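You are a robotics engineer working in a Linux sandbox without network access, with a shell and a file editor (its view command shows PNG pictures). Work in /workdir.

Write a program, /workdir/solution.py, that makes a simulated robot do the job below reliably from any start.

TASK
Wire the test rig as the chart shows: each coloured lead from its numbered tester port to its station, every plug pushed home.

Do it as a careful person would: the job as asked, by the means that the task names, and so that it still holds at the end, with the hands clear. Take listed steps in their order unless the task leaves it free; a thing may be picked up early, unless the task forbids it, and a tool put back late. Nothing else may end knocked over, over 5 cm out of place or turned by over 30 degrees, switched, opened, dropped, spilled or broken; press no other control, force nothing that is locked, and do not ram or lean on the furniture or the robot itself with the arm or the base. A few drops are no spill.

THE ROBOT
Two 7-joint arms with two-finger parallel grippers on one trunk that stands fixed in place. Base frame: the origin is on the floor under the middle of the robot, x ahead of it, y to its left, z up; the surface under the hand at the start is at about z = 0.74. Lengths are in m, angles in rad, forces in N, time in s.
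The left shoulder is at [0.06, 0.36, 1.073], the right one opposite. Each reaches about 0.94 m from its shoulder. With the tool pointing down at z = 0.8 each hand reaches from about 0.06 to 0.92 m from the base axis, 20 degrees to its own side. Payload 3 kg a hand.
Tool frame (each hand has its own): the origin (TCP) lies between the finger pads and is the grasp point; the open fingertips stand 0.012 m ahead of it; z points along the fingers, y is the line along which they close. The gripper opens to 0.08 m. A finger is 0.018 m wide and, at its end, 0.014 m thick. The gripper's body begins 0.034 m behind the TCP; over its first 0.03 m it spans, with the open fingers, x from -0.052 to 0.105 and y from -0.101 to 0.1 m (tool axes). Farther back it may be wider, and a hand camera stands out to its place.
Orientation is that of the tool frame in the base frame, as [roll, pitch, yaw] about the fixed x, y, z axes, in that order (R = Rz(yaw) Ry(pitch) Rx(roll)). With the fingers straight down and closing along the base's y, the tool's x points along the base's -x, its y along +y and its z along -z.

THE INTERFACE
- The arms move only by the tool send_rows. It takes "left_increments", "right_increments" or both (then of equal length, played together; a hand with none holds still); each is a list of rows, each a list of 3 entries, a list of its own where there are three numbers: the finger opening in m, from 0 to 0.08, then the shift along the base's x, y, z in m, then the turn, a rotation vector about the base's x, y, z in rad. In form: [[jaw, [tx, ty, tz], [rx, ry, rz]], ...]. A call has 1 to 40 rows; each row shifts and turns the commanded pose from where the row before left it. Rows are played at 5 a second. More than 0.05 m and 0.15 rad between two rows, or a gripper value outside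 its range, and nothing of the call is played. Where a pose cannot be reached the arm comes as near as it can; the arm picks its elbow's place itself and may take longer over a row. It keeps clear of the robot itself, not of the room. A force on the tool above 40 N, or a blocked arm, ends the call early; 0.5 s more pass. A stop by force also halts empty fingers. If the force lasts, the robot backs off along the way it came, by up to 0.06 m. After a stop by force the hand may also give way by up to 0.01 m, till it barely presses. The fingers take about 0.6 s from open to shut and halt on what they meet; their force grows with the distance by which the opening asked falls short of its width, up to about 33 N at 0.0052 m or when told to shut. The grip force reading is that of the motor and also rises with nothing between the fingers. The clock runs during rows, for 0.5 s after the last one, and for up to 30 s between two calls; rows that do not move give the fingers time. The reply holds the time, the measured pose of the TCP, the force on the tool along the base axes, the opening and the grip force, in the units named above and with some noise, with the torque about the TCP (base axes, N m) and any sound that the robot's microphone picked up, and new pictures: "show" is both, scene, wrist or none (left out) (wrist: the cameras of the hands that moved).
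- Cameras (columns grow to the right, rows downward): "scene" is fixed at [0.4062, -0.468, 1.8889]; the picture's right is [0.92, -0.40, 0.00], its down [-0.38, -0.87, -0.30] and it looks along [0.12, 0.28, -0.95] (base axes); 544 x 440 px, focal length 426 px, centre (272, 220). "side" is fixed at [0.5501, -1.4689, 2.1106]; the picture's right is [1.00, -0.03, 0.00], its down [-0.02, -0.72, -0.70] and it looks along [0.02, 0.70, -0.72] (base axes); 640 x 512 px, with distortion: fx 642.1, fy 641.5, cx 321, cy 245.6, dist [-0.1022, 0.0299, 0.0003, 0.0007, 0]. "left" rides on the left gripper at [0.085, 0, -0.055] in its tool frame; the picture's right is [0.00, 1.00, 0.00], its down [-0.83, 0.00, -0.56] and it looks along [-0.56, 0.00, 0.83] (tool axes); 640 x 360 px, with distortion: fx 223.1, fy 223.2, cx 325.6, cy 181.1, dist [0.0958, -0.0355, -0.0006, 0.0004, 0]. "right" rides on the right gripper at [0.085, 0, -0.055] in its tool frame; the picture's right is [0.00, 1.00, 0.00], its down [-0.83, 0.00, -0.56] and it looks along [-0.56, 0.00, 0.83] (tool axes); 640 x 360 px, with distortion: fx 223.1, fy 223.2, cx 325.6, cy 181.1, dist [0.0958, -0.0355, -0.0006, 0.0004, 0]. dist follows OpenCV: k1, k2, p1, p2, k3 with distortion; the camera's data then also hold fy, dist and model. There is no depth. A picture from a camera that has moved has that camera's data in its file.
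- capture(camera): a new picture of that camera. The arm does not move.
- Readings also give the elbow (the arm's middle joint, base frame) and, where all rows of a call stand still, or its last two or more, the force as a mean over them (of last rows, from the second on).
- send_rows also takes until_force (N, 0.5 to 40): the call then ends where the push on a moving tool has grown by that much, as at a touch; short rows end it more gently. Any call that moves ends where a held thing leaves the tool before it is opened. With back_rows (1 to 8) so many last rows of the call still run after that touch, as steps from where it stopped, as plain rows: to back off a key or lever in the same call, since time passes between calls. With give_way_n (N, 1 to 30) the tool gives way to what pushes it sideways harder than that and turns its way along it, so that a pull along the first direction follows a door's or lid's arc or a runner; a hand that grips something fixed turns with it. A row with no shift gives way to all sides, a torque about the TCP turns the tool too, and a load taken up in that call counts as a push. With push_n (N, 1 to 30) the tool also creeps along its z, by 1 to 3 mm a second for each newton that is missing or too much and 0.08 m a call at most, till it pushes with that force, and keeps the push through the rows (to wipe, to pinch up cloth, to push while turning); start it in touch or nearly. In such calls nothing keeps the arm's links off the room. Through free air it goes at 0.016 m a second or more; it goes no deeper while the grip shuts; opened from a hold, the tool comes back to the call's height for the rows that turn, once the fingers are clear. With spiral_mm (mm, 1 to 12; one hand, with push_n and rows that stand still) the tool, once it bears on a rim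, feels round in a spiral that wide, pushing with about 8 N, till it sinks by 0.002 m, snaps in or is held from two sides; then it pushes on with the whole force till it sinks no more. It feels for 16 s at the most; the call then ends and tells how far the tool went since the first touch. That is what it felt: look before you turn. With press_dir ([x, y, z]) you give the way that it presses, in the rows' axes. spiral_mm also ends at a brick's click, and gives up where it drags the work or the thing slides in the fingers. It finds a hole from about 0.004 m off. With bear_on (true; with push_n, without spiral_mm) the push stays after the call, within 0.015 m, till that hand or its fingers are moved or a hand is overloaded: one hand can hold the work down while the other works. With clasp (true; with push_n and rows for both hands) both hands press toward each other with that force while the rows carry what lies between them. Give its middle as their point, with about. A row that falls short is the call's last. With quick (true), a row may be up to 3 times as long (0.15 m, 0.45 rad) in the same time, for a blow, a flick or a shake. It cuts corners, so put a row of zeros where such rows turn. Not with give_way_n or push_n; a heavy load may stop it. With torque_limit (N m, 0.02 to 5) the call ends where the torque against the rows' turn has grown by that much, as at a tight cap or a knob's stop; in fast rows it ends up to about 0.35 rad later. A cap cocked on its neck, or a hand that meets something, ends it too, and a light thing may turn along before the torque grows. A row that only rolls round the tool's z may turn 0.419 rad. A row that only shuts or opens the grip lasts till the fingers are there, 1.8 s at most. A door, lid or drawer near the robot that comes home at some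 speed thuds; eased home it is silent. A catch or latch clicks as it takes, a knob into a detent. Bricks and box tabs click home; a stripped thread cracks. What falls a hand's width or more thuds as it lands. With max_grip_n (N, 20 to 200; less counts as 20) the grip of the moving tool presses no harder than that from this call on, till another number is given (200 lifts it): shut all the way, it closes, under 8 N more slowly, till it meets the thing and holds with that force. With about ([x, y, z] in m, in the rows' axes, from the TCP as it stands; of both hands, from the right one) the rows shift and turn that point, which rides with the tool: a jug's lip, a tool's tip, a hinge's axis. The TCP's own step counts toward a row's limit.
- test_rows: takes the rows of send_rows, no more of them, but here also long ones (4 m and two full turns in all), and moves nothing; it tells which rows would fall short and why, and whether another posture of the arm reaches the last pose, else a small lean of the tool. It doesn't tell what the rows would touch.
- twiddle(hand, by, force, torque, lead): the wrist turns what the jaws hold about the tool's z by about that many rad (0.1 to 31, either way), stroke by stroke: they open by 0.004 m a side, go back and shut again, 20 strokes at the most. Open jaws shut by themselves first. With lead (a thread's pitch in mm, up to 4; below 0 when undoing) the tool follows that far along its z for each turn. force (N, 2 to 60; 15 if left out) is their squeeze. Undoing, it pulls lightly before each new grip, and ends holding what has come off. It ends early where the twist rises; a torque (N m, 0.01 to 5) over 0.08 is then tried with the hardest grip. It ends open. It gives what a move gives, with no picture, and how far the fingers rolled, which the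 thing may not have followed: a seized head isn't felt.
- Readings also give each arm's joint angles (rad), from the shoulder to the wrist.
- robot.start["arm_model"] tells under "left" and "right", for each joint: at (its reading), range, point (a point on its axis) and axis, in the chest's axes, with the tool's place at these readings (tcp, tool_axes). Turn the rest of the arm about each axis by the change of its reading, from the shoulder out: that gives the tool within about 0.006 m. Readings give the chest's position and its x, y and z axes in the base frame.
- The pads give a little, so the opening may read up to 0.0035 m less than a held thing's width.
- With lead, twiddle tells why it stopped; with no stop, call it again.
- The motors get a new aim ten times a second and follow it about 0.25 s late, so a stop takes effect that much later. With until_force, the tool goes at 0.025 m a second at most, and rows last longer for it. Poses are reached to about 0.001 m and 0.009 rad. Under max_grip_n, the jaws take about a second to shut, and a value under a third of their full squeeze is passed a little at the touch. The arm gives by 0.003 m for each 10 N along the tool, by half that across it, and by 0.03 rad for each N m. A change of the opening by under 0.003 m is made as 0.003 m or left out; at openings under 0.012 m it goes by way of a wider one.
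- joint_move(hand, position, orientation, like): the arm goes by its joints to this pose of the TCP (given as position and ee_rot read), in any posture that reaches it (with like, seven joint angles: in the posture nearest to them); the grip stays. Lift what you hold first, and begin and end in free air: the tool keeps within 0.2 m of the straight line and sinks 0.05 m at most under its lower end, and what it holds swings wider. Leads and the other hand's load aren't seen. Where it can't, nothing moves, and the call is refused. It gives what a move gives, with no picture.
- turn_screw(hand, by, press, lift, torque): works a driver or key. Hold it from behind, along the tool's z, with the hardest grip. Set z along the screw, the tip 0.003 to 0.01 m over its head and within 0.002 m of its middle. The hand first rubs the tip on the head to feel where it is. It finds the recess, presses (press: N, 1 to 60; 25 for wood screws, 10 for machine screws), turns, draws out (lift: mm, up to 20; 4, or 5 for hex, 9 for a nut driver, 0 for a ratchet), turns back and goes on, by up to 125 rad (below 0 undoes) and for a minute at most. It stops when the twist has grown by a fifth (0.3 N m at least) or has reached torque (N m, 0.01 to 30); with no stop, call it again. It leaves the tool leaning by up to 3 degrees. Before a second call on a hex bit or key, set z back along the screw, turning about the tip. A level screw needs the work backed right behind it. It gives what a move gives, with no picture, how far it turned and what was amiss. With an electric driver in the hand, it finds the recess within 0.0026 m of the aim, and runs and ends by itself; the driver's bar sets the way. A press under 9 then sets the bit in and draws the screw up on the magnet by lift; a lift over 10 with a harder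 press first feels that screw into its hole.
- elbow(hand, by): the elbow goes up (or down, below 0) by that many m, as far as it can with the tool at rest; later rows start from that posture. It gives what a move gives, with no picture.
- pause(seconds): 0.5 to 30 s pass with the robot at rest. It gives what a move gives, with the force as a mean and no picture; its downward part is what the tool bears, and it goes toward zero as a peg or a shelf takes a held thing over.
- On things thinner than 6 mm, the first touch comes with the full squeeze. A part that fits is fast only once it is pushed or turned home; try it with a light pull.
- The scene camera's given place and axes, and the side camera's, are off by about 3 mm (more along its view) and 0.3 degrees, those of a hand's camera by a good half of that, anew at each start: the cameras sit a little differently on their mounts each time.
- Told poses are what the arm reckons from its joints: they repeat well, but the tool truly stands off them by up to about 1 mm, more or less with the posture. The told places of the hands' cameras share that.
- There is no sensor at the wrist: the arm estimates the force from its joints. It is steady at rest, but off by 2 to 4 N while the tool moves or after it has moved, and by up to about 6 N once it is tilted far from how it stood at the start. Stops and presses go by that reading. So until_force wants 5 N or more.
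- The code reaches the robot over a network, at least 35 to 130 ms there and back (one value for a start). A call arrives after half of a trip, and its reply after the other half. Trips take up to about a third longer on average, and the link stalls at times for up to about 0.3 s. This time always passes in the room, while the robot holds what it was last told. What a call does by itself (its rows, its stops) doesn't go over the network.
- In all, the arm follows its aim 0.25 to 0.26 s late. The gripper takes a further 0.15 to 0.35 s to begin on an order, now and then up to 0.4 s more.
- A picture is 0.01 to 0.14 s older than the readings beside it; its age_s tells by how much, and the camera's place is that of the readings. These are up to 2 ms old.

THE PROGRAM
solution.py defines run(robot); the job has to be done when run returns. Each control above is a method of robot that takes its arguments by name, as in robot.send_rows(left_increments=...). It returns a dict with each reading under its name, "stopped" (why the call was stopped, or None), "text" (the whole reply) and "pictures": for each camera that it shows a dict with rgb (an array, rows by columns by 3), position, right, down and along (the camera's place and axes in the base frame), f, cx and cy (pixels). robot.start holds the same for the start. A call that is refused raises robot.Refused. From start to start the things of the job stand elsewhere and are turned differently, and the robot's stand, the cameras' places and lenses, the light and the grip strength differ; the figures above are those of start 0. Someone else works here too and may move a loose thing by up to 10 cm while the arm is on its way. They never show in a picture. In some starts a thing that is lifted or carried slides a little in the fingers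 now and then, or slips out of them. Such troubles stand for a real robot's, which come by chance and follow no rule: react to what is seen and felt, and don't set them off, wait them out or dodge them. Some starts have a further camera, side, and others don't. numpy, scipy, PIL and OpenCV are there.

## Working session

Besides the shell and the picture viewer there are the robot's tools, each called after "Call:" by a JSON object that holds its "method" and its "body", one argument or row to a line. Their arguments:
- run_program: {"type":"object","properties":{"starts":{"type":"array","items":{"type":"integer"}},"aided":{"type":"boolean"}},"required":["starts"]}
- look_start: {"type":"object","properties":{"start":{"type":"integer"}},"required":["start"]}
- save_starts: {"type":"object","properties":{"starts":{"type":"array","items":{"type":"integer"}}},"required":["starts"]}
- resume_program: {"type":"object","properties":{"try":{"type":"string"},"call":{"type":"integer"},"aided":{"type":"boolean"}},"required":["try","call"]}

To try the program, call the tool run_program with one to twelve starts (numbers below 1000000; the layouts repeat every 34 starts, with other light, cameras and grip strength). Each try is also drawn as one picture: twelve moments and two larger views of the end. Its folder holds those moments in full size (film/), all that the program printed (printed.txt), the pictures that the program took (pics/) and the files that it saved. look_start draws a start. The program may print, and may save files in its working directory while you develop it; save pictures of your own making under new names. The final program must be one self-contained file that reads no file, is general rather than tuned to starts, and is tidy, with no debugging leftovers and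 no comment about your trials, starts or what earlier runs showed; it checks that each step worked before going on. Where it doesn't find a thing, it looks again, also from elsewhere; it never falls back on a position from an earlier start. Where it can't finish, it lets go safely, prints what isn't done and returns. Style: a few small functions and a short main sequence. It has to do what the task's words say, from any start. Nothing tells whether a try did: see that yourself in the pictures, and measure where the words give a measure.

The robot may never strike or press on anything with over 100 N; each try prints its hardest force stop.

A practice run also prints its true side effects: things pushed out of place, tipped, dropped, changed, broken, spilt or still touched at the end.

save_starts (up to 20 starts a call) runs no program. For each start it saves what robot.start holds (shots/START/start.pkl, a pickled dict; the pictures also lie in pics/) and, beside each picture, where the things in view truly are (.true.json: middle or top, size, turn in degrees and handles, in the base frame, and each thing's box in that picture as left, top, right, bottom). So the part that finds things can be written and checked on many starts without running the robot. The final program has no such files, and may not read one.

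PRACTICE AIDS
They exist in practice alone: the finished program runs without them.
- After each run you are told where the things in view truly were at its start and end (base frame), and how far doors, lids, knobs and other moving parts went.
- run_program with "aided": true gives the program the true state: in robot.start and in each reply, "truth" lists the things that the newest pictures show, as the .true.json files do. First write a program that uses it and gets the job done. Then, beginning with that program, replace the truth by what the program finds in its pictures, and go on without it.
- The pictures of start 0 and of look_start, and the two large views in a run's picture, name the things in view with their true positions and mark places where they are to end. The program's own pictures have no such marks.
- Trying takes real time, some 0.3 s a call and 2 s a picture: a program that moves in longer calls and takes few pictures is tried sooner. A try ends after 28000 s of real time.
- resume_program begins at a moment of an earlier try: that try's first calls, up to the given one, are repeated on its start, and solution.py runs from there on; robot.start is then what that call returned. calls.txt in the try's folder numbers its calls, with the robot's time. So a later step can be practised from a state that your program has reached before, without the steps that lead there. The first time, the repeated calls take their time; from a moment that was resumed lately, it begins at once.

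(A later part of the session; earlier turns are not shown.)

```bash
cd /workdir; cat src/a_cam.py src/b_rig.py src/c_leads.py
```

```text
import cv2
import numpy as np
from scipy import ndimage, optimize
from scipy.spatial.transform import Rotation

TABLE_Z = 0.74
UP = np.array([0.0, 0.0, 1.0])
PORTS = 0.12 - 0.04 * np.arange(7)
STATIONS = np.array([0.33, 0.26, 0.19, -0.19, -0.26, -0.33, -0.40])
SOCKETS = np.concatenate([PORTS, STATIONS])
SOCKET_Z = 0.04
FINGER_ROW = 238
FINGERTIP = np.array([0.009, 0.0518, 0.0096])
CELL = 0.0004


def unit(v):
    return v / np.linalg.norm(v, axis=-1, keepdims=True)


def heading(yaw):
    return np.stack([np.cos(yaw), np.sin(yaw), np.zeros_like(yaw)], -1)


def wrap(angle):
    return (angle + np.pi) % (2 * np.pi) - np.pi


def turn(rotvec):
    return Rotation.from_rotvec(rotvec).as_matrix()


class View:
    """One picture with its camera model; `mount` corrects the camera's told place and axes."""

    def __init__(self, picture, hand=None, tool=None, mount=np.zeros(6)):
        self.rgb = np.asarray(picture["rgb"])
        self.hand, self.tool = hand, tool
        self.told = (np.array(picture["position"], float),
                     np.array([picture["right"], picture["down"], picture["along"]], float))
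        self.focal = np.array([picture["f"], picture.get("fy", picture["f"])], float)
        self.centre = np.array([picture["cx"], picture["cy"]], float)
        self.dist = np.array(picture.get("dist", np.zeros(5)), float)
        self.grey = self.rgb.astype(np.float32).mean(2)
        self.remount(mount)

    def remount(self, mount):
        position, axes = self.told
        self.position = position + mount[:3] @ axes
        self.axes = turn(mount[3:]) @ axes

    def project(self, points):
        local = (np.asarray(points, float) - self.position) @ self.axes.T
        depth = np.maximum(local[..., 2], 1e-4)
        x, y = local[..., 0] / depth, local[..., 1] / depth
        k1, k2, p1, p2, k3 = self.dist
        r2 = np.minimum(x * x + y * y, 2.6)
        gain = 1 + r2 * (k1 + r2 * (k2 + r2 * k3))
        u = x * gain + 2 * p1 * x * y + p2 * (r2 + 2 * x * x)
        v = y * gain + p1 * (r2 + 2 * y * y) + 2 * p2 * x * y
        return np.stack([u, v], -1) * self.focal + self.centre

    def sees(self, points, margin=2, last_row=FINGER_ROW):
        """Which points lie in the part of the picture that the fingers leave free."""
        u, v = np.moveaxis(self.project(points), -1, 0)
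        height, width = self.grey.shape
        bottom = last_row if self.hand else height
        return (u >= margin) & (u < width - margin) & (v >= margin) & (v < bottom - margin)

    def sample(self, image, points):
        pixels = np.clip(self.project(points), -9, 9999).astype(np.float32)
        flat = pixels.reshape(-1, 2)
        pad = -len(flat) % 1024
        grid = np.concatenate([flat, np.zeros((pad, 2), np.float32)]).reshape(-1, 1024, 2)
        values = cv2.remap(image, grid, None, cv2.INTER_LINEAR, borderMode=cv2.BORDER_REPLICATE)
        return values.reshape((-1,) + image.shape[2:])[:len(flat)].reshape(pixels.shape[:-1] + image.shape[2:])


class Rig:
    """Frame of the socket row: `out` from its face, `along` to the left of port 4, `up` from the bench."""

    def __init__(self, x, y, z, yaw):
        self.origin = np.array([x, y, z])
        self.yaw = yaw
        self.inward = heading(yaw)
        self.left = np.cross(UP, self.inward)

    def point(self, out, along, up=0.0):
        out, along, up = (np.asarray(c, float)[..., None] for c in (out, along, up))
        return self.origin - out * self.inward + along * self.left + up * UP

    def local(self, points):
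        offset = np.asarray(points) - self.origin
        return -offset @ self.inward, offset @ self.left, offset[..., 2]

    def socket(self, index):
        return self.point(0, SOCKETS[index], SOCKET_Z)


def rig_contrast(views, poses):
    """How well the light station faces and the dark tester face and bench fit each (x, y, yaw)."""
    faces = [s + side for s in STATIONS for side in (-0.02, 0.02)]
    light = [(0, s, z) for s in faces for z in (0.008, 0.028)]
    dark = [(0.009, s, 0) for s in faces] + [(0, s, z) for s in (0.372, -0.442) for z in (0.008, 0.02, 0.03)]
    dark += [(0, s, z) for s in (-0.14, -0.13, -0.06, 0.06, 0.13, 0.14) for z in (0.008, 0.02)]
    out, along, up = np.array(light + dark).T
    weight = np.concatenate([np.full(len(light), 1 / len(light)), np.full(len(dark), -1 / len(dark))])
    x, y, yaw = poses.T[..., None]
    points = np.stack([x - out * np.cos(yaw) - along * np.sin(yaw), y - out * np.sin(yaw) + along * np.cos(yaw),
                       np.broadcast_to(TABLE_Z + up, x.shape[:1] + up.shape)], -1)
    total = np.zeros(points.shape[:2])
    count = np.zeros(points.shape[:2])
    for view in views:
        shade = np.log(cv2.GaussianBlur(view.rgb.min(2).astype(np.float32), (0, 0), 1) + 10)
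        shade = np.clip((shade - np.percentile(shade[:FINGER_ROW], 20)) / 0.6, 0, 1)
        seen = view.sees(points)
        total += seen * (view.sample(shade, points) - 0.5)
        count += seen
    return (total / np.maximum(count, 1)) @ weight


def grid(*axes):
    return np.stack(np.meshgrid(*axes, indexing="ij"), -1).reshape(-1, len(axes))


def rough_rig(views):
    poses = grid(np.arange(0.55, 0.98, 0.012), np.arange(-0.42, 0.25, 0.015), np.arange(-0.3, 0.301, 0.03))
    for step in (1, 0.3):
        best = poses[np.argmax(rig_contrast(views, poses))]
        poses = best + grid(*[np.linspace(-1, 1, 9)] * 3) * step * np.array([0.014, 0.018, 0.04])
    scores = rig_contrast(views, poses)
    x, y, yaw = poses[scores >= scores.max() - 0.01].mean(0)
    return Rig(x, y, TABLE_Z, yaw)


def locate(view, image, centre, across, down, template, mask, reach):
    """The pixel at which a flat pattern, expected at `centre` in the plane across/down, is seen, or None."""
    half = len(template) // 2
    span = half + int(reach / CELL)
    rows, cols = np.mgrid[-span:span + 1, -span:span + 1][..., None] * CELL
    patch = view.sample(image, centre + cols * across + rows * down)
    blur = 0.8 * np.linalg.norm(centre - view.position) / view.focal[0] / CELL
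    template = cv2.GaussianBlur(template.astype(np.float32), (0, 0), blur)
    match = cv2.matchTemplate(patch, template, cv2.TM_CCOEFF_NORMED, mask=mask.astype(np.float32))
    match = np.nan_to_num(match, posinf=0, neginf=0)
    row, col = np.unravel_index(np.argmax(match), match.shape)
    if match[row, col] < 0.8 or not (0 < row < len(match) - 1 and 0 < col < len(match) - 1):
        return None
    peak = [0.5 * (a - c) / (a - 2 * b + c - 1e-9)
            for a, b, c in (match[row - 1:row + 2, col], match[row, col - 1:col + 2])]
    shift = (np.array([row, col]) + peak + half - span) * CELL
    return view.project(centre + shift[1] * across + shift[0] * down)


def find_ring(view, rig, index, reach):
    """The pixel of an empty socket's ring, or None."""
    socket = rig.socket(index)
    if not view.sees(socket, 8, 250) or unit(socket - view.position) @ rig.inward < 0.55:
        return None
    radius = np.hypot(*np.mgrid[-28:29, -28:29]) * CELL
    ring, face = (1.0, 0.15) if index < len(PORTS) else (0.4, 1.0)
    template = np.where(radius < 0.0028, 0.0, np.where(radius < 0.008, ring, face))
    return locate(view, view.grey, socket, rig.left, UP, template, radius < 0.011, reach)


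def find_fingertips(views):
    """Marks for the light ends of one hand's open fingers; the darkest of several pictures hides the room."""
    view = views[0]
    darkest = np.min([v.rgb.min(2) for v in views], 0).astype(np.float32)
    down, across = np.mgrid[-15:16, -15:16] * CELL
    template = (abs(across) < 0.0026) & (down < 0.0001)
    position, axes = view.tool
    tips = [position + axes @ (FINGERTIP * [1, side, 1]) for side in (1, -1)]
    pixels = [locate(view, darkest, tip, axes[:, 1], axes[:, 2], template, np.ones_like(down), 0.009) for tip in tips]
    return [(view, tip, pixel) for tip, pixel in zip(tips, pixels) if pixel is not None]


def fit_rig(rig, rings, tips):
    """The rig's pose and the mounts of both hand cameras that best explain the rings and fingertips."""
    spread = np.tile([0.0012] * 3 + [0.002] * 3, 2)
    views = {mark[0] for mark in rings + tips}

    def residual(p):
        for view in views:
            view.remount(p[4:10] if view.hand == "left" else p[10:])
        trial = Rig(*p[:4])
        misses = [view.project(trial.socket(index)) - pixel for view, index, pixel in rings]
        misses += [4 * (view.project(tip) - pixel) for view, tip, pixel in tips]
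        return np.concatenate([np.ravel(misses) / 0.8, p[4:] / spread])

    start = np.concatenate([rig.origin, [rig.yaw], np.zeros(12)])
    best = optimize.least_squares(residual, start, x_scale=0.002, loss="soft_l1").x
    residual(best)
    return Rig(*best[:4]), {"left": best[4:10], "right": best[10:]}


HUES = {"red": 1, "orange": 21, "yellow": 47, "green": 128, "blue": 220, "purple": 264}
COLOURS = list(HUES) + ["white"]
BODY_R, BODY_HALF, LEAD_LENGTH = 0.007, 0.013, 0.43
MAP_CELL = 0.0015
MAP_OUT, MAP_ALONG = np.mgrid[0.004:0.5:MAP_CELL, -0.66:0.66:MAP_CELL]


def hue_misses(hue):
    """How many degrees a hue lies from that of each coloured lead."""
    return abs((hue[..., None] - np.array(list(HUES.values()), np.float32) + 180) % 360 - 180)


def colour_layers(view, rig):
    """Per pixel, how surely it shows each lead colour (0 to 1), and last whether it shows the dark bench."""
    probes = rig.point(*grid(np.arange(0.02, 0.4, 0.01), np.arange(-0.58, 0.58, 0.01)).T)
    probes = probes[view.sees(probes)]
    rgb = view.rgb.astype(np.float32)
    bench = np.median(view.sample(rgb, probes) if len(probes) > 20 else rgb[:100].reshape(-1, 3), 0)
    rgb /= np.maximum(bench, 1)
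    hue, saturation, _ = cv2.split(cv2.cvtColor(rgb, cv2.COLOR_RGB2HSV))
    chroma = rgb.max(2) - rgb.min(2)
    miss = hue_misses(hue)
    nearest = (miss == miss.min(2, keepdims=True)) & (miss < 22)
    strength = np.dstack([nearest * (chroma * (saturation > 0.22))[..., None], (rgb.min(2) - 1) * (saturation <= 0.22)])
    level = strength / np.maximum(ndimage.maximum_filter(strength, (5, 5, 1)), [0.8] * len(HUES) + [1.4])
    dark = (chroma < 0.2) & (rgb.max(2) < 1.4)
    return np.dstack([np.clip((level - 0.3) / 0.4, 0, 1), dark]).astype(np.float32)


def plug_templates(colour):
    yaws = np.arange(48) * np.pi / 24
    out, along = np.mgrid[-24:25, -24:25] * MAP_CELL
    for yaw in yaws:
        a, b = -out * np.cos(yaw) + along * np.sin(yaw), abs(out * np.sin(yaw) + along * np.cos(yaw))
        body = (abs(a) < 0.012) & (b < 0.006)
        tail = (a < -0.013) & (a > -0.029) & (b < 0.003)
        flank = (a > -0.022) & (a < 0.014) & (b > 0.0105) & (b < 0.014)
        nose = (a > 0.017) & (a < 0.033) & (b < 0.007)
        if colour == "white":
            nose &= (a > 0.026) | (b > 0.005)
        parts = ((body, 0.8), (tail, 0.2), (flank, -0.5), (nose, -0.3))
        yield yaw, sum(weight * part / part.sum() for part, weight in parts).astype(np.float32)


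class Plug:
    def __init__(self, colour, centre, yaw, score):
        self.colour, self.centre, self.yaw, self.score = colour, centre, wrap(yaw), score


class BenchMap:
    """The bench seen from above, pieced together from several pictures."""

    def __init__(self, views, rig):
        self.rig = rig
        self.points = rig.point(MAP_OUT, MAP_ALONG, 0.006)
        total = np.zeros(MAP_OUT.shape + (len(COLOURS) + 1,), np.float32)
        weight = np.zeros(MAP_OUT.shape, np.float32)
        for view in views:
            seen = view.sees(self.points)
            sight = view.position - self.points[seen]
            share = (sight[:, 2] ** 2 / np.linalg.norm(sight, axis=1) ** 3) ** 8
            layers = colour_layers(view, rig)
            values = [view.sample(layers[..., k:k + 4].copy(), self.points[seen]) for k in (0, 4)]
            total[seen] += share[:, None] * np.hstack(values)
            weight[seen] += share
        layers = total / np.maximum(weight, 1e-20)[..., None]
        self.top = self.outline(layers[..., -1] > 0.5)
        self.layers = layers[..., :-1] * self.top[..., None]
        self.plugs = {colour: self.find_plugs(colour) for colour in COLOURS}
        for k, plugs in enumerate(self.plugs.values()):
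            if len(plugs) == 2:
                self.layers[..., k] *= sum(np.linalg.norm(self.points - p.centre, axis=2) for p in plugs) < LEAD_LENGTH

    @staticmethod
    def outline(dark):
        """Where the bench is: the hull of the dark top in front of the tester."""
        labels, _ = ndimage.label(ndimage.binary_opening(dark, iterations=3))
        near = labels[(MAP_OUT < 0.3) & (abs(MAP_ALONG) < 0.3)]
        cells = np.argwhere(np.isin(labels, np.unique(near[near > 0])))
        hull = cv2.convexHull(cells[:, ::-1].astype(np.int32))
        return cv2.erode(cv2.fillConvexPoly(np.zeros(dark.shape, np.uint8), hull, 1), np.ones((5, 5), np.uint8)) > 0

    def layer(self, colour):
        return np.ascontiguousarray(self.layers[..., COLOURS.index(colour)])

    def lookup(self, image, points):
        out, along, _ = self.rig.local(points)
        cells = [(out - MAP_OUT[0, 0]) / MAP_CELL, (along - MAP_ALONG[0, 0]) / MAP_CELL]
        return ndimage.map_coordinates(image, cells, order=1, mode="nearest")

    def room(self, colour):
        """For each cell, how far it is to a lead of another colour or to the bench's edge."""
        others = cv2.blur(self.layers[..., [c != colour for c in COLOURS]].sum(2), (3, 3)) > 0.55
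        return ndimage.distance_transform_edt(~others & (self.top | (MAP_OUT < 0.02))) * MAP_CELL

    def find_plugs(self, colour):
        """The loose plugs of that colour, the surer one first."""
        own = self.layer(colour)
        thick = cv2.blur(own, (7, 7))
        peaks = np.argwhere((thick > 0.65) & (thick >= cv2.dilate(thick, np.ones((9, 9))) - 0.02))
        padded = np.pad(own, 36)
        templates = list(plug_templates(colour))
        found, tried = [], []
        for peak in peaks[np.argsort(-thick[tuple(peaks.T)])]:
            if len(tried) >= 6 or any(np.hypot(*(peak - other)) < 8 for other in tried):
                continue
            tried.append(peak)
            patch = padded[peak[0]:peak[0] + 73, peak[1]:peak[1] + 73]
            scores = np.array([cv2.matchTemplate(patch, template, cv2.TM_CCORR) for _, template in templates])
            k, row, col = np.unravel_index(np.argmax(scores), scores.shape)
            out, along = (peak + [row - 12, col - 12]) * MAP_CELL + [MAP_OUT[0, 0], MAP_ALONG[0, 0]]
            found.append(Plug(colour, self.rig.point(out, along, BODY_R), self.rig.yaw + templates[k][0], scores.max()))
        kept = []
        for plug in sorted(found, key=lambda p: -p.score):
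            if plug.score > 0.82 and all(np.linalg.norm(plug.centre - other.centre) > 0.02 for other in kept):
                kept.append(plug)
        return kept[:2]

    def cord(self, colour):
        """Points along the middle of a lead, and the lead's direction at each."""
        smooth = cv2.GaussianBlur(self.layer(colour), (0, 0), 2)
        by_out, by_along = np.gradient(smooth)
        tensor = [cv2.GaussianBlur(t, (0, 0), 4) for t in (2 * by_out * by_along, by_along ** 2 - by_out ** 2)]
        ridge = (smooth > 0.35) & (smooth > 0.93 * cv2.dilate(smooth, np.ones((3, 3))))
        return self.points[ridge], self.rig.yaw + 0.5 * np.arctan2(tensor[0][ridge], tensor[1][ridge])
```

```bash
cd /workdir; cat src/d_arm.py src/e_survey.py src/f_fit.py
```

```text
DOWN = np.diag([-1.0, 1.0, -1.0])
OPEN = 0.08


class Trouble(Exception):
    """A step did not go as planned; the bench has to be looked at again."""


def pose(position, yaw, lean):
    """A hand pose: the fingers point down, leaning by `lean` toward the heading `yaw`."""
    return np.array([*position, yaw, lean], float)


def orientation(at):
    return turn(at[3] * UP) @ turn([0, -at[4], 0]) @ DOWN


def shifted(at, ahead=0.0, up=0.0, lean=None):
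    return pose(at[:3] + ahead * heading(at[3]) + up * UP, at[3], at[4] if lean is None else lean)


class Arm:
    def __init__(self, robot, name):
        self.robot, self.name = robot, name
        self.side = 1 if name == "left" else -1
        self.shoulder = np.array(robot.start["chest position"]) + robot.start["arm_model"][name]["point"][0]
        self.home = pose(self.shoulder + [0.28, 0.17 * self.side, 0], 0, 0)
        self.jaw, self.mount, self.picked_at = OPEN, np.zeros(6), None
        self.note(robot.start)

    def note(self, reply):
        self.reply = reply
        self.axes = Rotation.from_euler("xyz", self.reading("ee_rot")).as_matrix()
        yaw = np.arctan2(-self.axes[0, 1], self.axes[1, 1])
        self.pose = pose(self.reading("position"), self.facing(yaw), -np.arcsin(self.axes[2, 0]))

    def reading(self, name):
        return np.array(self.reply[f"{self.name}_{name}"])

    def facing(self, yaw):
        """That heading, counted the way round that suits this arm's wrist."""
        return wrap(yaw + 0.8 * self.side) - 0.8 * self.side

    def rows(self, poses, step, twist):
        path = [self.pose]
        for goal in poses:
            way = goal - path[-1]
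            count = int(max(np.linalg.norm(way[:3]) / step, np.linalg.norm(way[3:]) / twist)) + 1
            path += list(np.linspace(path[-1], goal, count + 1)[1:])
        axes = [self.axes] + [orientation(at) for at in path[1:]]
        return [[self.jaw, (b - a)[:3].tolist(), Rotation.from_matrix(new @ old.T).as_rotvec().tolist()]
                for a, b, old, new in zip(path, path[1:], axes, axes[1:])]

    def send(self, rows, **options):
        self.note(self.robot.send_rows(**{f"{self.name}_increments": rows}, **options))

    def rest(self, rows, first=np.zeros(3), **options):
        """Stand still for some rows, after one small shift if `first` gives it."""
        shifts = [first.tolist()] + [[0, 0, 0]] * (rows - 1)
        self.send([[self.jaw, shift, [0, 0, 0]] for shift in shifts], **options)

    def grip(self, opening):
        self.jaw = opening
        self.rest(3)
        return float(self.reading("gripper_width"))

    def look(self):
        self.rest(1, show="wrist")
        return View(self.reply["pictures"][self.name], self.name, (self.pose[:3], self.axes), self.mount)

    def reaches(self, *poses):
        try:
            reply = self.robot.test_rows(**{f"{self.name}_increments": self.rows(poses, 0.3, 0.8)})
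        except self.robot.Refused:
            return False
        return not any("fall short" in key for key in reply)

    def move(self, *poses, step=0.045, **options):
        """Go through the poses; tells whether the last one was reached."""
        rows = self.rows(poses, step, 0.12)
        for first in range(0, len(rows), 40):
            self.send(rows[first:first + 40], **options)
            if self.reply["stopped"]:
                return False
        miss = abs(self.pose - poses[-1])
        return miss[:3].max() < 0.006 and miss[3:].max() < 0.05

    def go(self, *poses, **options):
        if not self.move(*poses, **options):
            raise Trouble(self.reply["stopped"] or "the arm fell short")

    def settle(self, at):
        for _ in range(3):
            self.go(at, step=0.015)
            if abs(self.pose - at)[1:3].max() < 0.0005:
                break

    def travel(self, goal, *onward, step=0.045):
        """Cross free air to `goal` and arrive in a relaxed posture, from which the arm can go on."""
        if self.reaches(goal, *onward) and self.move(goal, step=step):
            if abs(self.reading("joint angles")[[2, 4]]).max() < 1.2:
                return
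        x, y, _ = goal[:3] - self.shoulder
        swing = -np.arctan2(y, x)
        angles = Rotation.from_matrix(orientation(goal)).as_euler("xyz")
        try:
            self.note(self.robot.joint_move(hand=self.name, position=goal[:3].tolist(), orientation=angles.tolist(),
                                            like=[swing, -0.3, 0, 2.4, 0, 1.1, swing + goal[3]]))
        except self.robot.Refused:
            self.move(goal, step=step)

    def park(self):
        self.jaw = OPEN
        self.travel(self.home)


def tour(arm, poses):
    """One picture from each pose, then back out of the other arm's way."""
    views = []
    for at in poses:
        arm.move(at)
        views.append(arm.look())
    arm.park()
    return views


def find_rig(arms):
    """Finds the socket row, and with its rings calibrates both hand cameras."""
    far = []
    for arm in arms:
        arm.park()
    for reach in (0.5, 0.58, 0.42):
        far += [view for arm in arms for view in tour(arm, [pose([reach, 0.2 * arm.side - 0.07, 0.96], 0, 0.4)])]
        rig = rough_rig(far)
        stands = ((0.17, 0.26, 0.15, 0.4), (0.17, 0.06, 0.15, 0.4), (0.32, 0.2, 0.12, 0.2))
        near = {arm: tour(arm, [pose(rig.point(out, along * arm.side, up), rig.yaw, lean) for out, along, up, lean in stands])
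                for arm in arms}
        rings = [(view, index, find_ring(view, rig, index, 0.012))
                 for views in near.values() for view in views for index in range(len(SOCKETS))]
        rings = [ring for ring in rings if ring[2] is not None]
        if len({index for _, index, _ in rings}) >= 12:
            rig, mounts = fit_rig(rig, rings, [tip for views in near.values() for tip in find_fingertips(views)])
            for arm in arms:
                arm.mount = mounts[arm.name]
            return rig
    raise Trouble("the test rig was not found")


def chart_point(rig, row, along):
    return rig.point(-0.2608 + 0.01153 * row, along, 0.3556 - 0.03175 * row)


def chart_colours(view, rig):
    """The colour of each chart row's line, taken against the paper beside it."""
    rows, along = np.mgrid[:len(PORTS), -0.06:-0.025:0.002]
    line, paper = (np.median(view.sample(view.rgb, chart_point(rig, rows + shift, along)), 1) for shift in (0, 0.35))
    hue, saturation, _ = cv2.cvtColor((line / paper).astype(np.float32)[None], cv2.COLOR_RGB2HSV)[0].T
    return [COLOURS[np.argmin(miss)] if s > 0.25 else "white" for miss, s in zip(hue_misses(hue), saturation)]


def chart_word(view, rig, row):
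    """The station's name in a chart row, cut to its ink and scaled to the width it has on a label."""
    rows, along = np.mgrid[-0.42:0.42:0.02, -0.0715:-0.196:-0.02 * 0.0338]
    patch = view.sample(view.grey, chart_point(rig, row + rows, along))
    first, last = np.flatnonzero(patch.min(0) < (patch.min() + patch.max()) / 2)[[0, -1]]
    scale = 0.0535 / CELL / (last - first + 1)
    word = cv2.resize(patch[:, first:last + 1], None, fx=scale, fy=scale)
    margin = max(len(word) - 44, 0) // 2
    return word[margin:len(word) - margin]


def station_label(views, rig, along):
    up, across = np.mgrid[0.011:-0.011:-CELL, 0.029:-0.029:-CELL]
    points = rig.point(0, along + across, 0.066 + up)
    view = min(views, key=lambda v: np.linalg.norm(v.position - points.mean((0, 1))))
    return view.sample(view.grey, points)


def read_chart(arms, rig):
    """For each lead colour, its (station, port) among the sockets, as the chart and the station labels give them."""
    for arm, shift in ((arms[1], 0.0), (arms[0], 0.02), (arms[1], -0.03)):
        chart, = tour(arm, [pose(rig.point(0.03, -0.04 + shift, 0.44), rig.yaw, 0.6)])
        close = [view for a, along in zip(arms, (0.26, -0.295))
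                 for view in tour(a, [pose(rig.point(0.11, along + shift, 0.15), rig.yaw, 0.4)])]
        labels = [station_label(close, rig, along) for along in STATIONS]
        words = [chart_word(chart, rig, row) for row in range(len(PORTS))]
        likeness = np.array([[cv2.matchTemplate(label, word, cv2.TM_CCOEFF_NORMED).max() for label in labels] for word in words])
        ports, stations = optimize.linear_sum_assignment(-likeness)
        colours = chart_colours(chart, rig)
        if sorted(colours) == sorted(COLOURS) and likeness[ports, stations].min() > 0.6:
            return {colour: (len(PORTS) + station, port) for colour, port, station in zip(colours, ports, stations)}
    raise Trouble("the chart could not be read")


def survey(arms, rig, shift):
    """Pictures of the whole bench from above; `shift` moves the viewpoints outward and toward the rig."""
    return [view for arm in arms for view in tour(
        arm, [pose(rig.point(0.29 - shift, (along + shift) * arm.side, 0.39), rig.yaw, -0.1) for along in (0.12, 0.38)])]


def plug_state(arm, rig, index):
    """Whether a socket's plug is "home", sticks out "proud" of it, or is "missing"."""
    view, = tour(arm, [pose(rig.point(0.065, SOCKETS[index], 0.165), rig.yaw, -0.05)])
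    if find_ring(view, rig, index, 0.003) is not None:
        return "missing"
    ridge = rig.point([0.003, 0.012], SOCKETS[index], SOCKET_Z + BODY_R)
    front, middle = view.sample(view.rgb, ridge).astype(float)
    return "home" if np.linalg.norm(front - middle) < 0.3 * np.linalg.norm(middle) else "proud"


BODY, PIN, REAR = (-0.013, 0.013, 0.007), (0.013, 0.022, 0.0023), (-0.04, -0.012, 0.009)
WINDOW = 90


def silhouette(view, corner, parts, at):
    """How parts (from, to, radius) of a level plug at (x, y, z, yaw) would look in a window of the picture."""
    axis = heading(at[3])
    angles = np.linspace(0, 2 * np.pi, 24)[:, None]
    circle = np.cos(angles) * np.cross(UP, axis) + np.sin(angles) * UP
    image = np.zeros((6 * WINDOW, 6 * WINDOW), np.uint8)
    for *ends, radius in parts:
        pixels = view.project(np.vstack([at[:3] + end * axis + radius * circle for end in ends]))
        corners = np.round(((pixels - corner) * 6 + 2.5) * 16).astype(np.int32)
        cv2.fillConvexPoly(image, cv2.convexHull(corners), 255, shift=4)
    return cv2.resize(image.astype(np.float32) / 255, (WINDOW, WINDOW), interpolation=cv2.INTER_AREA)


def refit(views, rig, plug, spread):
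    """The plug's pose from its outline in close pictures; `spread` is how far x, y, z and yaw may be off."""
    parts = [BODY, PIN] if plug.colour == "white" else [BODY]
    windows = [(view, np.round(view.project(plug.centre)) - WINDOW // 2) for view in views]
    seen = [cv2.warpAffine(colour_layers(view, rig)[..., COLOURS.index(plug.colour)].copy(),
                           np.c_[np.eye(2), -corner], (WINDOW, WINDOW)) for view, corner in windows]
    start = np.array([*plug.centre, plug.yaw])
    steps = np.diag([0.0004, 0.0004, 0.0004, 0.02])

    def drawn(at, shape):
        return np.array([silhouette(*window, shape, at) for window in windows])

    def residual(at, weight, blur):
        misses = ndimage.gaussian_filter((drawn(at, parts) - seen) * weight, (0, blur, blur))
        return np.concatenate([misses.ravel(), (at - start) / spread])

    at = start
    for blur in (5, 5, 3, 3, 2, 2, 1, 1):
        weight = 1 - drawn(at, [REAR])
        slopes = np.array([residual(at + e, weight, blur) - residual(at - e, weight, blur) for e in steps]).T / 2
        at = at - np.linalg.lstsq(slopes, residual(at, weight, blur))[0] @ steps
    model, around = drawn(at, parts) * weight, drawn(at, [(-0.013, 0.017, 0.011)]) * weight
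    score = 1 - (abs(model - seen) * around).sum((1, 2)) / np.maximum(model.sum((1, 2)), 1)
    return Plug(plug.colour, at[:3], at[3], score.min())
```

```bash
cd /workdir; cat src/g_hands.py src/h_plan.py src/z_main.py
```

```text
LEAN = np.radians(30)
GRIP_BACK, GRIP_ABOVE = 0.011, 0.010
PLUG_GAP, SOCKET_GAP, CORD_GAP = 0.026, 0.022, 0.018
PLUG_WIDTHS, LEAD_WIDTHS = (0.0115, 0.0145), (0.001, 0.0145)
HANG, TOUCH_DOWN = 0.41, 0.375
GUARD, LIFT_GUARD = {"until_force": 8}, {"until_force": 12}
NOMINAL_HOLD = np.array([-0.0045, 0, 0.0142])


def skimming(point, yaw, lean):
    """The pose in which the fingertips just clear the bench."""
    return pose([*point[:2], TABLE_Z + 0.012 * np.cos(lean) + 0.009 * np.sin(lean) + 0.0014], yaw, lean)


def plug_grasp(arm, plug):
    """The leaning grasp on a plug's rear that lets the hand push it all the way home."""
    at = pose(plug.centre - GRIP_BACK * heading(plug.yaw) + GRIP_ABOVE * UP, arm.facing(plug.yaw), LEAN)
    at[2] = max(at[2], skimming(at, at[3], LEAN)[2])
    return at


def overlook(grasp):
    return shifted(grasp, 0.02, 0.09, 0.1)


def way_in(grasp):
    return [shifted(grasp, 0, 0.22, 0.1), overlook(grasp), shifted(grasp, 0, 0.045), grasp]


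def way_up(grasp):
    """Peels a loose lead off the bench till it hangs from the hand."""
    top = shifted(grasp, -0.12, TABLE_Z + HANG - grasp[2], 0.1)
    return [shifted(grasp, 0, 0.03), shifted(grasp, -0.02, 0.1, 0.1), top]


def way_down(hang, end):
    """An arc that keeps a hanging lead stretched, so that it lies down straight behind the hand."""
    start = shifted(hang, 0, TOUCH_DOWN - HANG)
    return [start + (end - start) * share ** np.array([1, 1, 1.8, 1, 1]) for share in np.linspace(0, 1, 6)]


def lower_lead(arm, hang, end):
    arm.travel(hang, end, step=0.03)
    arm.rest(6)
    arm.go(*way_down(hang, end), step=0.025)


def take_hold(arm, grasp, widths):
    """Feel down to the grasp and shut the fingers on something of the expected width."""
    arm.go(shifted(grasp, 0, 0.018), step=0.02)
    arm.move(grasp, step=0.002, **GUARD)
    if arm.pose[2] > grasp[2] + 0.003:
        raise Trouble("something lies under the fingers")
    if not widths[0] < arm.grip(0.0) < widths[1]:
        arm.grip(PLUG_GAP)
        raise Trouble("the fingers did not close on the lead alone")
    arm.picked_at = grasp


def let_go(arm, opening=PLUG_GAP):
    arm.grip(opening)
    arm.picked_at = None


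def withdraw(arm):
    """Rise clear of the bench and the rig, then park."""
    if arm.pose[2] < TABLE_Z + 0.2:
        arm.move(shifted(arm.pose, -0.005, 0.04), shifted(arm.pose, -0.05, TABLE_Z + 0.24 - arm.pose[2], 0.1))
    arm.park()


def put_back(arm):
    """Lay whatever the hand still holds where it was picked up."""
    if arm.picked_at is not None and arm.reading("gripper_width") > 0.001:
        arm.move(shifted(arm.picked_at, 0, 0.08, 0.2), shifted(arm.picked_at, 0, 0.02), step=0.02)
        arm.move(shifted(arm.picked_at, 0, 0.003), step=0.003, **GUARD)
    let_go(arm)


def pick_plug(arm, rig, plug):
    """Look closely at a plug and grasp it; gives the place of its centre in the tool frame."""
    arm.jaw = PLUG_GAP
    arm.go(*way_in(plug_grasp(arm, plug))[:2])
    views = []
    for spread in (0.0002, 0.001):
        views.append(arm.look())
        plug = refit(views, rig, plug, [0.02, 0.02, spread, 0.5])
        if plug.score < 0.7:
            raise Trouble("the plug is not where it was seen")
        arm.go(shifted(plug_grasp(arm, plug), 0, 0.045))
    take_hold(arm, plug_grasp(arm, plug), PLUG_WIDTHS)
    return arm.axes.T @ (plug.centre - arm.pose[:3]) * [1, 0, 1]


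def pinch_lead(arm, rig, colour, grasp, gap):
    """Check from close by that the lead still lies there, and pinch it."""
    arm.jaw = gap
    arm.go(*way_in(grasp)[:2])
    view = arm.look()
    across = np.linspace(-0.012, 0.012, 25)[:, None] * np.cross(UP, heading(grasp[3]))
    layer = colour_layers(view, rig)[..., COLOURS.index(colour)].copy()
    shown = view.sample(layer, [*grasp[:2], TABLE_Z + 0.004] + across)
    if shown.sum() < 2:
        raise Trouble("the lead is not where it was seen")
    grasp = pose(grasp[:3] + np.average(across, 0, shown), *grasp[3:])
    arm.go(shifted(grasp, 0, 0.045))
    take_hold(arm, grasp, LEAD_WIDTHS)


def rake(arm, rig, out, along):
    """Draw leads that lie too close to the rig into the open with the shut fingertips."""
    arm.grip(0.0)
    start, upright, end = rake_stroke(rig, out, along)
    arm.go(shifted(start, -0.06, 0.16), shifted(start, -0.03, 0.03), shifted(start, 0, 0.018))
    arm.move(start, step=0.002, **GUARD)
    lift = max(0.0, arm.pose[2] - start[2] - 0.002)
    arm.move(shifted(upright, 0, lift), end, step=0.015)


def rake_stroke(rig, out, along):
    return [skimming(rig.point(o, along), rig.yaw, lean) for o, lean in ((out, LEAN), (out + 0.06, 0.15), (0.25, 0.15))]


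def seated_pose(rig, socket, hold):
    """Where the hand stands when the plug that it holds is home."""
    at = pose(socket - BODY_HALF * rig.inward, rig.yaw, LEAN)
    at[:3] -= orientation(at) @ hold
    return at


def stand_off(seated):
    return shifted(seated, -0.035, 0.035)


def sight_socket(view, rig, index):
    """The socket's place as a close picture shows it."""
    socket, pixel = rig.socket(index), find_ring(view, rig, index, 0.004)
    if pixel is None:
        return socket
    plane = np.array([rig.left, UP])
    shift = optimize.least_squares(lambda p: view.project(socket + p @ plane) - pixel, [0, 0], x_scale=0.001).x
    return socket + shift @ plane


def push(arm, rig, seated, idle, rim=np.inf):
    """Press on in small steps; tells whether the plug snapped home. Gives up early on a hard stop `rim` short of home."""
    snapped = "snap" in arm.reply.get("heard", "")
    for _ in range(16):
        arm.rest(3, 0.0015 * rig.inward)
        snapped |= "snap" in arm.reply.get("heard", "")
        if arm.reply["stopped"]:
            return snapped
        force = (idle - arm.reading("mean force")) @ rig.inward
        short = (seated - arm.pose)[:3] @ rig.inward
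        if force > (14 if snapped or short > rim else 23) or short < -0.004:
            break
    arm.rest(1, -max(force, 0) / 3000 * rig.inward)
    return snapped


def insert(arm, rig, index, hold):
    """From the stand-off, push the held plug home in a socket, feeling for the hole if the pin meets the rim."""
    seated = seated_pose(rig, sight_socket(arm.look(), rig, index), hold)
    if arm.reading("gripper_width") < PLUG_WIDTHS[0]:
        raise Trouble("the plug has slipped")
    arm.go(shifted(seated, -0.025), step=0.02)
    arm.settle(shifted(seated, -0.013))
    arm.rest(2)
    idle = arm.reading("mean force")
    if not push(arm, rig, seated, idle, rim=0.007):
        arm.rest(5, push_n=9, spiral_mm=6, press_dir=rig.inward.tolist())
        if not push(arm, rig, seated, idle):
            arm.move(shifted(arm.pose, -0.025), shifted(seated, -0.1, 0.05), step=0.01)
            raise Trouble("the plug did not go home")
    let_go(arm, SOCKET_GAP)
    arm.move(shifted(seated, -0.02, 0.02), step=0.015)


def pull_plug(arm, rig, index):
    """Take a seated plug by the grasp that put it in, and draw it out."""
    seated = seated_pose(rig, rig.socket(index), NOMINAL_HOLD)
    arm.jaw = SOCKET_GAP
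    arm.go(shifted(seated, -0.08, 0.16), shifted(seated, 0, 0.045))
    take_hold(arm, seated, PLUG_WIDTHS)
    arm.picked_at = skimming(rig.point(0.24, SOCKETS[index]), rig.yaw, 0)
    arm.go(shifted(seated, -0.03), step=0.002)


def press_home(arm, rig, index):
    """Take a plug that sticks out of its socket by its strain relief and push it home."""
    seated = pose(rig.socket(index) - 0.034 * rig.inward + GRIP_ABOVE * UP, rig.yaw, LEAN)
    arm.jaw = CORD_GAP
    arm.go(shifted(seated, -0.08, 0.16), shifted(seated, -0.03, 0.03))
    arm.go(shifted(seated, -0.009), step=0.003, **GUARD)
    arm.grip(0.0)
    push(arm, rig, shifted(seated, 0.004), arm.reading("mean force"))
    let_go(arm, SOCKET_GAP)
    arm.move(shifted(arm.pose, -0.02, 0.02), step=0.015)


HAND = np.vstack([grid([-0.025, 0.025], np.linspace(-0.1, 0.1, 9), [-0.034, -0.1]),
                  grid([-0.009, 0.009], [-0.027, 0.027], [0.012, -0.01]),
                  grid([-0.052], [-0.016, 0.016], [-0.046, -0.082]),
                  grid([0.105], [-0.025, 0.025], [-0.047, -0.09]),
                  grid([-0.05, 0.06], [-0.06, 0.06], [-0.15])])
FRONT = (MAP_OUT < 0.17) & (MAP_ALONG > STATIONS.min() - 0.06) & (MAP_ALONG < STATIONS.max() + 0.06)
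LANDING = np.hypot((MAP_OUT - 0.26) / 0.08, (MAP_ALONG + 0.02) / 0.14) < 1


class Job:
    """What is known of the rig and of the work done so far."""

    def __init__(self, arms, rig, wiring):
        self.arms, self.rig, self.wiring = arms, rig, wiring
        self.seated = set()
        self.missed = []
        self.laid = dict.fromkeys(wiring, 0)
        self.random = np.random.default_rng(0)

    def open_sockets(self, colour):
        """The sockets that this lead still has to go into, the station first."""
        return [index for index in self.wiring[colour] if index not in self.seated]

    def unfinished(self):
        return [colour for colour in self.wiring if self.open_sockets(colour)]

    def arm_for(self, colour):
        return next(arm for arm in self.arms if arm.side * SOCKETS[self.wiring[colour][0]] > 0)

    def hand_fits(self, grasp):
        """Whether the hand stays clear of the rig and its plugs, there and in the close look before."""
        points = np.vstack([at[:3] + HAND @ orientation(at).T for at in (grasp, overlook(grasp))])
        out, along, up = self.rig.local(points)
        blocked = (out < 0.008) & (up < 0.19) & (along > STATIONS.min() - 0.045) & (along < STATIONS.max() + 0.045)
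        for index in self.seated:
            blocked |= (out < 0.065) & (up < 0.06) & (abs(along - SOCKETS[index]) < 0.022)
        return not blocked.any()

    def doubt(self, grasp):
        """How often a grasp near this one has failed lately."""
        return sum(np.linalg.norm(grasp[:2] - spot[:2]) < 0.015 for spot in self.missed)


def finger_room(bench, room, grasp, gap):
    """How far the fingers, open by `gap`, stay from other leads when they come down."""
    ahead, aside = grid(np.linspace(-0.009, 0.012, 6), np.linspace(-1, 1, 15) * (gap / 2 + 0.013)).T[..., None]
    forward = heading(grasp[3])
    return bench.lookup(room, grasp[:3] + ahead * forward + aside * np.cross(UP, forward)).min()


def lies_in(bench, colour, zone):
    return (cv2.blur(bench.layer(colour), (3, 3))[zone] > 0.6).sum() > 40


def landing(job, bench, colour):
    """Where to hang a lead so that its free plug lands in the open on the way to the station; and the room there."""
    rig, arm, station = job.rig, job.arm_for(colour), job.rig.socket(job.wiring[colour][0])
    slants = np.radians(np.arange(24, 57, 4))
    ways = -heading(rig.yaw + arm.side * slants)
    room = bench.lookup(bench.room(colour), station + np.array([0.34, 0.36, 0.38])[:, None, None] * ways).min(0)
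    tops = station + 0.33 * ways + (HANG - SOCKET_Z) * UP
    merit = np.minimum(room, 0.05) - 0.03 * abs(slants - 0.7) - (np.linalg.norm(tops - arm.shoulder, axis=1) > 0.73)
    best = np.argmax(merit + 0.005 * job.random.random(len(slants)))
    return pose(tops[best], rig.yaw + arm.side * slants[best], 0.2), room[best]


def plug_options(job, bench, colours):
    """The loose plugs of these leads that leave room for the hand, with the grasp, the handiest first."""
    options = []
    for colour in colours:
        arm, room = job.arm_for(colour), bench.room(colour)
        for plug in bench.plugs[colour]:
            grasp = plug_grasp(arm, plug)
            camera = shifted(grasp, -0.103)[:2]
            hemmed = any(np.linalg.norm(p.centre[:2] - camera) < 0.035 for ps in bench.plugs.values() for p in ps)
            spare = finger_room(bench, room, grasp, PLUG_GAP)
            if spare > 0.0005 and not hemmed and job.hand_fits(grasp) and job.doubt(grasp) < 2:
                cost = job.rig.local(plug.centre)[0] - 20 * min(spare, 0.006) + job.doubt(grasp)
                options.append((cost + 0.02 * abs(grasp[3] + arm.side), plug, grasp))
    return [option[1:] for option in sorted(options, key=lambda option: option[0])]


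def plug_in(job, bench, colours, room_wanted=0.0):
    """Put one loose plug of these leads into its socket, if one can be grasped; tells whether it was tried."""
    for plug, grasp in plug_options(job, bench, colours):
        arm, (index, *other) = job.arm_for(plug.colour), job.open_sockets(plug.colour)
        hang, room = landing(job, bench, plug.colour)
        arrival = stand_off(seated_pose(job.rig, job.rig.socket(index), NOMINAL_HOLD))
        swing = [shifted(grasp, 0, 0.03), shifted(grasp, -0.04, 0.09, 0.15), shifted(arrival, -0.06, 0.03, 0.15), arrival]
        if room >= room_wanted and arm.reaches(*way_in(grasp), *(way_up(grasp) if other else swing)):
            job.missed.append(grasp)
            hold = pick_plug(arm, job.rig, plug)
            if other:
                arm.go(*way_up(arm.pose), step=0.03)
                lower_lead(arm, hang, arrival)
            else:
                arm.go(*swing, step=0.025)
            insert(arm, job.rig, index, hold)
            job.seated.add(index)
            return True
    return False


def best_lanes(job, bench, colour, arm):
    """Strokes (hang, end) along which the arm can lay a lead in the open, within reach of the arm that plugs it."""
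    rig, own = job.rig, arm is job.arm_for(colour)
    way = arm.side if own else -arm.side
    lanes = grid(np.arange(0.22, 0.405, 0.01), np.arange(-0.06, 0.2, 0.04) if own else np.arange(-0.26, -0.13, 0.04))
    spots = np.array([-0.06, -0.04, -0.02, 0, 0.06, 0.12, 0.18, 0.24, 0.3, 0.32, 0.34, 0.36])
    points = rig.point(lanes[:, :1], way * (lanes[:, 1:] + spots))
    crowding = np.clip(1 - bench.lookup(bench.room(colour), points) / 0.045, 0, 1) ** 2
    cost = (crowding + 0.5 * bench.lookup(LANDING.astype(float), points)).mean(1)
    cost += 2 * np.maximum(abs(lanes[:, 0] - 0.31) - 0.05, 0) + 0.03 * job.random.random(len(lanes))
    yaw = rig.yaw + way * np.pi / 2
    return [(pose(rig.point(out, way * start, HANG), yaw, 0), pose(rig.point(out, way * (start + 0.34), 0.026), yaw, 0))
            for out, start in lanes[np.argsort(cost)[:6]]]


def carry_to_lane(job, bench, colour, arm):
    """Lift the held lead, feeling for snags among the plugged ones, and lay it in the open."""
    job.laid[colour] += 1
    arm.go(*way_up(arm.pose), step=0.03, **(LIFT_GUARD if job.seated else {}))
    lanes = best_lanes(job, bench, colour, arm)
    lower_lead(arm, *next((lane for lane in lanes if arm.reaches(*lane)), lanes[0]))
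    let_go(arm)


def pinches(job, bench, colour):
    """Places to pinch a lead as (cost, colour, point, yaw, gap); free ones at or near a plug cost least."""
    plugs, room = bench.plugs[colour], bench.room(colour)
    spots = [(plug.centre, plug.yaw, PLUG_GAP, 0.0) for plug in plugs]
    points, yaws = bench.cord(colour)
    for point, yaw in zip(points[::4], yaws[::4]):
        plug = min(plugs, key=lambda p: np.linalg.norm(p.centre - point), default=None)
        way = plug.centre - point if plug else 0.15 * job.rig.inward
        if np.linalg.norm(way) > 0.035:
            spots.append((point, yaw + np.pi * (way @ heading(yaw) < 0), CORD_GAP, np.linalg.norm(way)))
    for point, yaw, gap, distance in spots:
        grasp = skimming(point, yaw, 0)
        if job.hand_fits(grasp):
            spare = finger_room(bench, room, grasp, gap)
            cost = 3 * distance - 40 * min(spare, 0.006) + 2 * (spare < 0.0005) + (distance > 0.1) + job.doubt(grasp)
            yield cost + 0.2 * job.laid[colour], colour, point, yaw, gap


def lay_out(job, bench, colours, limit=np.inf):
    """Pinch one of these leads and lay it in the open, if that costs less than `limit`; tells whether it was tried."""
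    tested = []
    for cost, colour, point, yaw, gap in sorted((p for c in colours for p in pinches(job, bench, c)), key=lambda p: p[0]):
        if cost > limit or len(tested) > 10 or any(np.linalg.norm(point - spot) < 0.02 for spot in tested):
            continue
        tested.append(point)
        for arm in sorted(job.arms, key=lambda a: a is not job.arm_for(colour)):
            grasp = skimming(point, arm.facing(yaw), 0)
            if np.linalg.norm(point - arm.shoulder) < 0.86 and arm.reaches(*way_in(grasp), *way_up(grasp)):
                job.missed.append(grasp)
                pinch_lead(arm, job.rig, colour, grasp, gap)
                carry_to_lane(job, bench, colour, arm)
                return True
    return False


def start_over(job, bench, colour):
    """Unplug a lead whose free plug cannot be grasped, and lay it in the open again."""
    arm, (index,) = job.arm_for(colour), job.seated.intersection(job.wiring[colour])
    pull_plug(arm, job.rig, index)
    job.seated.remove(index)
    carry_to_lane(job, bench, colour, arm)
    return True


def rake_out(job, bench, colours):
    """Rake the middle of the lead that lies closest to the rig, starting from a bare spot behind it."""
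    cords = [np.array(job.rig.local(bench.cord(colour)[0])[:2]).T for colour in colours]
    cord = min(cords, key=lambda c: c[:, 0].mean())
    middle, room = np.median(cord[:, 1]), bench.room(None)

    def cost(spot):
        start = rake_stroke(job.rig, *spot)[0]
        return abs(spot[1] - middle) - 20 * min(finger_room(bench, room, start, 0), 0.004) + 0.1 * job.doubt(start)

    spots = [(max(out - back, 0.027), along) for out, along in cord[::3] for back in (0.016, 0.03) if out > 0.022]
    for spot in sorted(spots, key=cost)[:30:5]:
        stroke = rake_stroke(job.rig, *spot)
        for arm in sorted(job.arms, key=lambda a: np.linalg.norm(a.shoulder - stroke[0][:3])):
            if arm.reaches(shifted(stroke[0], -0.06, 0.16), *stroke):
                job.missed.append(stroke[0])
                rake(arm, job.rig, *spot)
                return True
    return False


def work_on(job, bench, colours):
    """Take the most useful next step on these unfinished leads; tells whether there was one."""
    begun = [colour for colour in colours if len(job.open_sockets(colour)) == 1]
    if begun:
        return plug_in(job, bench, begun) or start_over(job, bench, begun[0])
    in_front, in_landing = ([c for c in colours if job.laid[c] < 3 and lies_in(bench, c, zone)] for zone in (FRONT, LANDING))
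    if in_front and not job.seated and (lay_out(job, bench, in_front, 0.9) or rake_out(job, bench, in_front)):
        return True
    return (plug_in(job, bench, in_front, 0.03) or lay_out(job, bench, in_front)
            or plug_in(job, bench, colours, 0.03) or lay_out(job, bench, in_landing, 0.9)
            or plug_in(job, bench, colours) or lay_out(job, bench, colours))


STEPS = 80


def attempt(job, action, *arguments):
    """Run one step; whatever comes of it, end with empty hands and parked arms."""
    try:
        done = action(*arguments)
        job.missed = job.missed[-1:]
    except (Trouble, job.arms[0].robot.Refused) as trouble:
        print(f"Trying anew: {trouble}")
        done = True
        for arm in job.arms:
            put_back(arm)
    for arm in job.arms:
        if np.linalg.norm(arm.pose - arm.home) > 0.05:
            withdraw(arm)
    return done


def check_plugs(job):
    """Look at every plug that should be in, and press home any that stick out; gives the leads still amiss."""
    amiss = []
    for colour, sockets in job.wiring.items():
        arm = job.arm_for(colour)
        for index in job.seated.intersection(sockets):
            state = plug_state(arm, job.rig, index)
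            if state == "proud":
                attempt(job, press_home, arm, job.rig, index)
                state = plug_state(arm, job.rig, index)
            if state == "missing":
                job.seated.remove(index)
            elif state == "proud":
                amiss.append(colour)
    return amiss


def wire(job):
    """Look, take one step, look again, till every lead is in; gives the leads that are not."""
    stuck = 0
    for _ in range(STEPS):
        if not job.unfinished():
            amiss = check_plugs(job)
            if not job.unfinished():
                return amiss
        bench = BenchMap(survey(job.arms, job.rig, 0.04 * stuck), job.rig)
        stuck = 0 if attempt(job, work_on, job, bench, job.unfinished()) else stuck + 1
        if stuck > 2:
            break
    return job.unfinished()


def run(robot):
    arms = [Arm(robot, "left"), Arm(robot, "right")]
    try:
        rig = find_rig(arms)
        wiring = read_chart(arms, rig)
    except Trouble as trouble:
        print(f"Not done, no lead is wired: {trouble}")
        return
    amiss = wire(Job(arms, rig, wiring))
    print(f"Not done: the leads {', '.join(amiss)}" if amiss else "All leads are wired as the chart shows.")
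```

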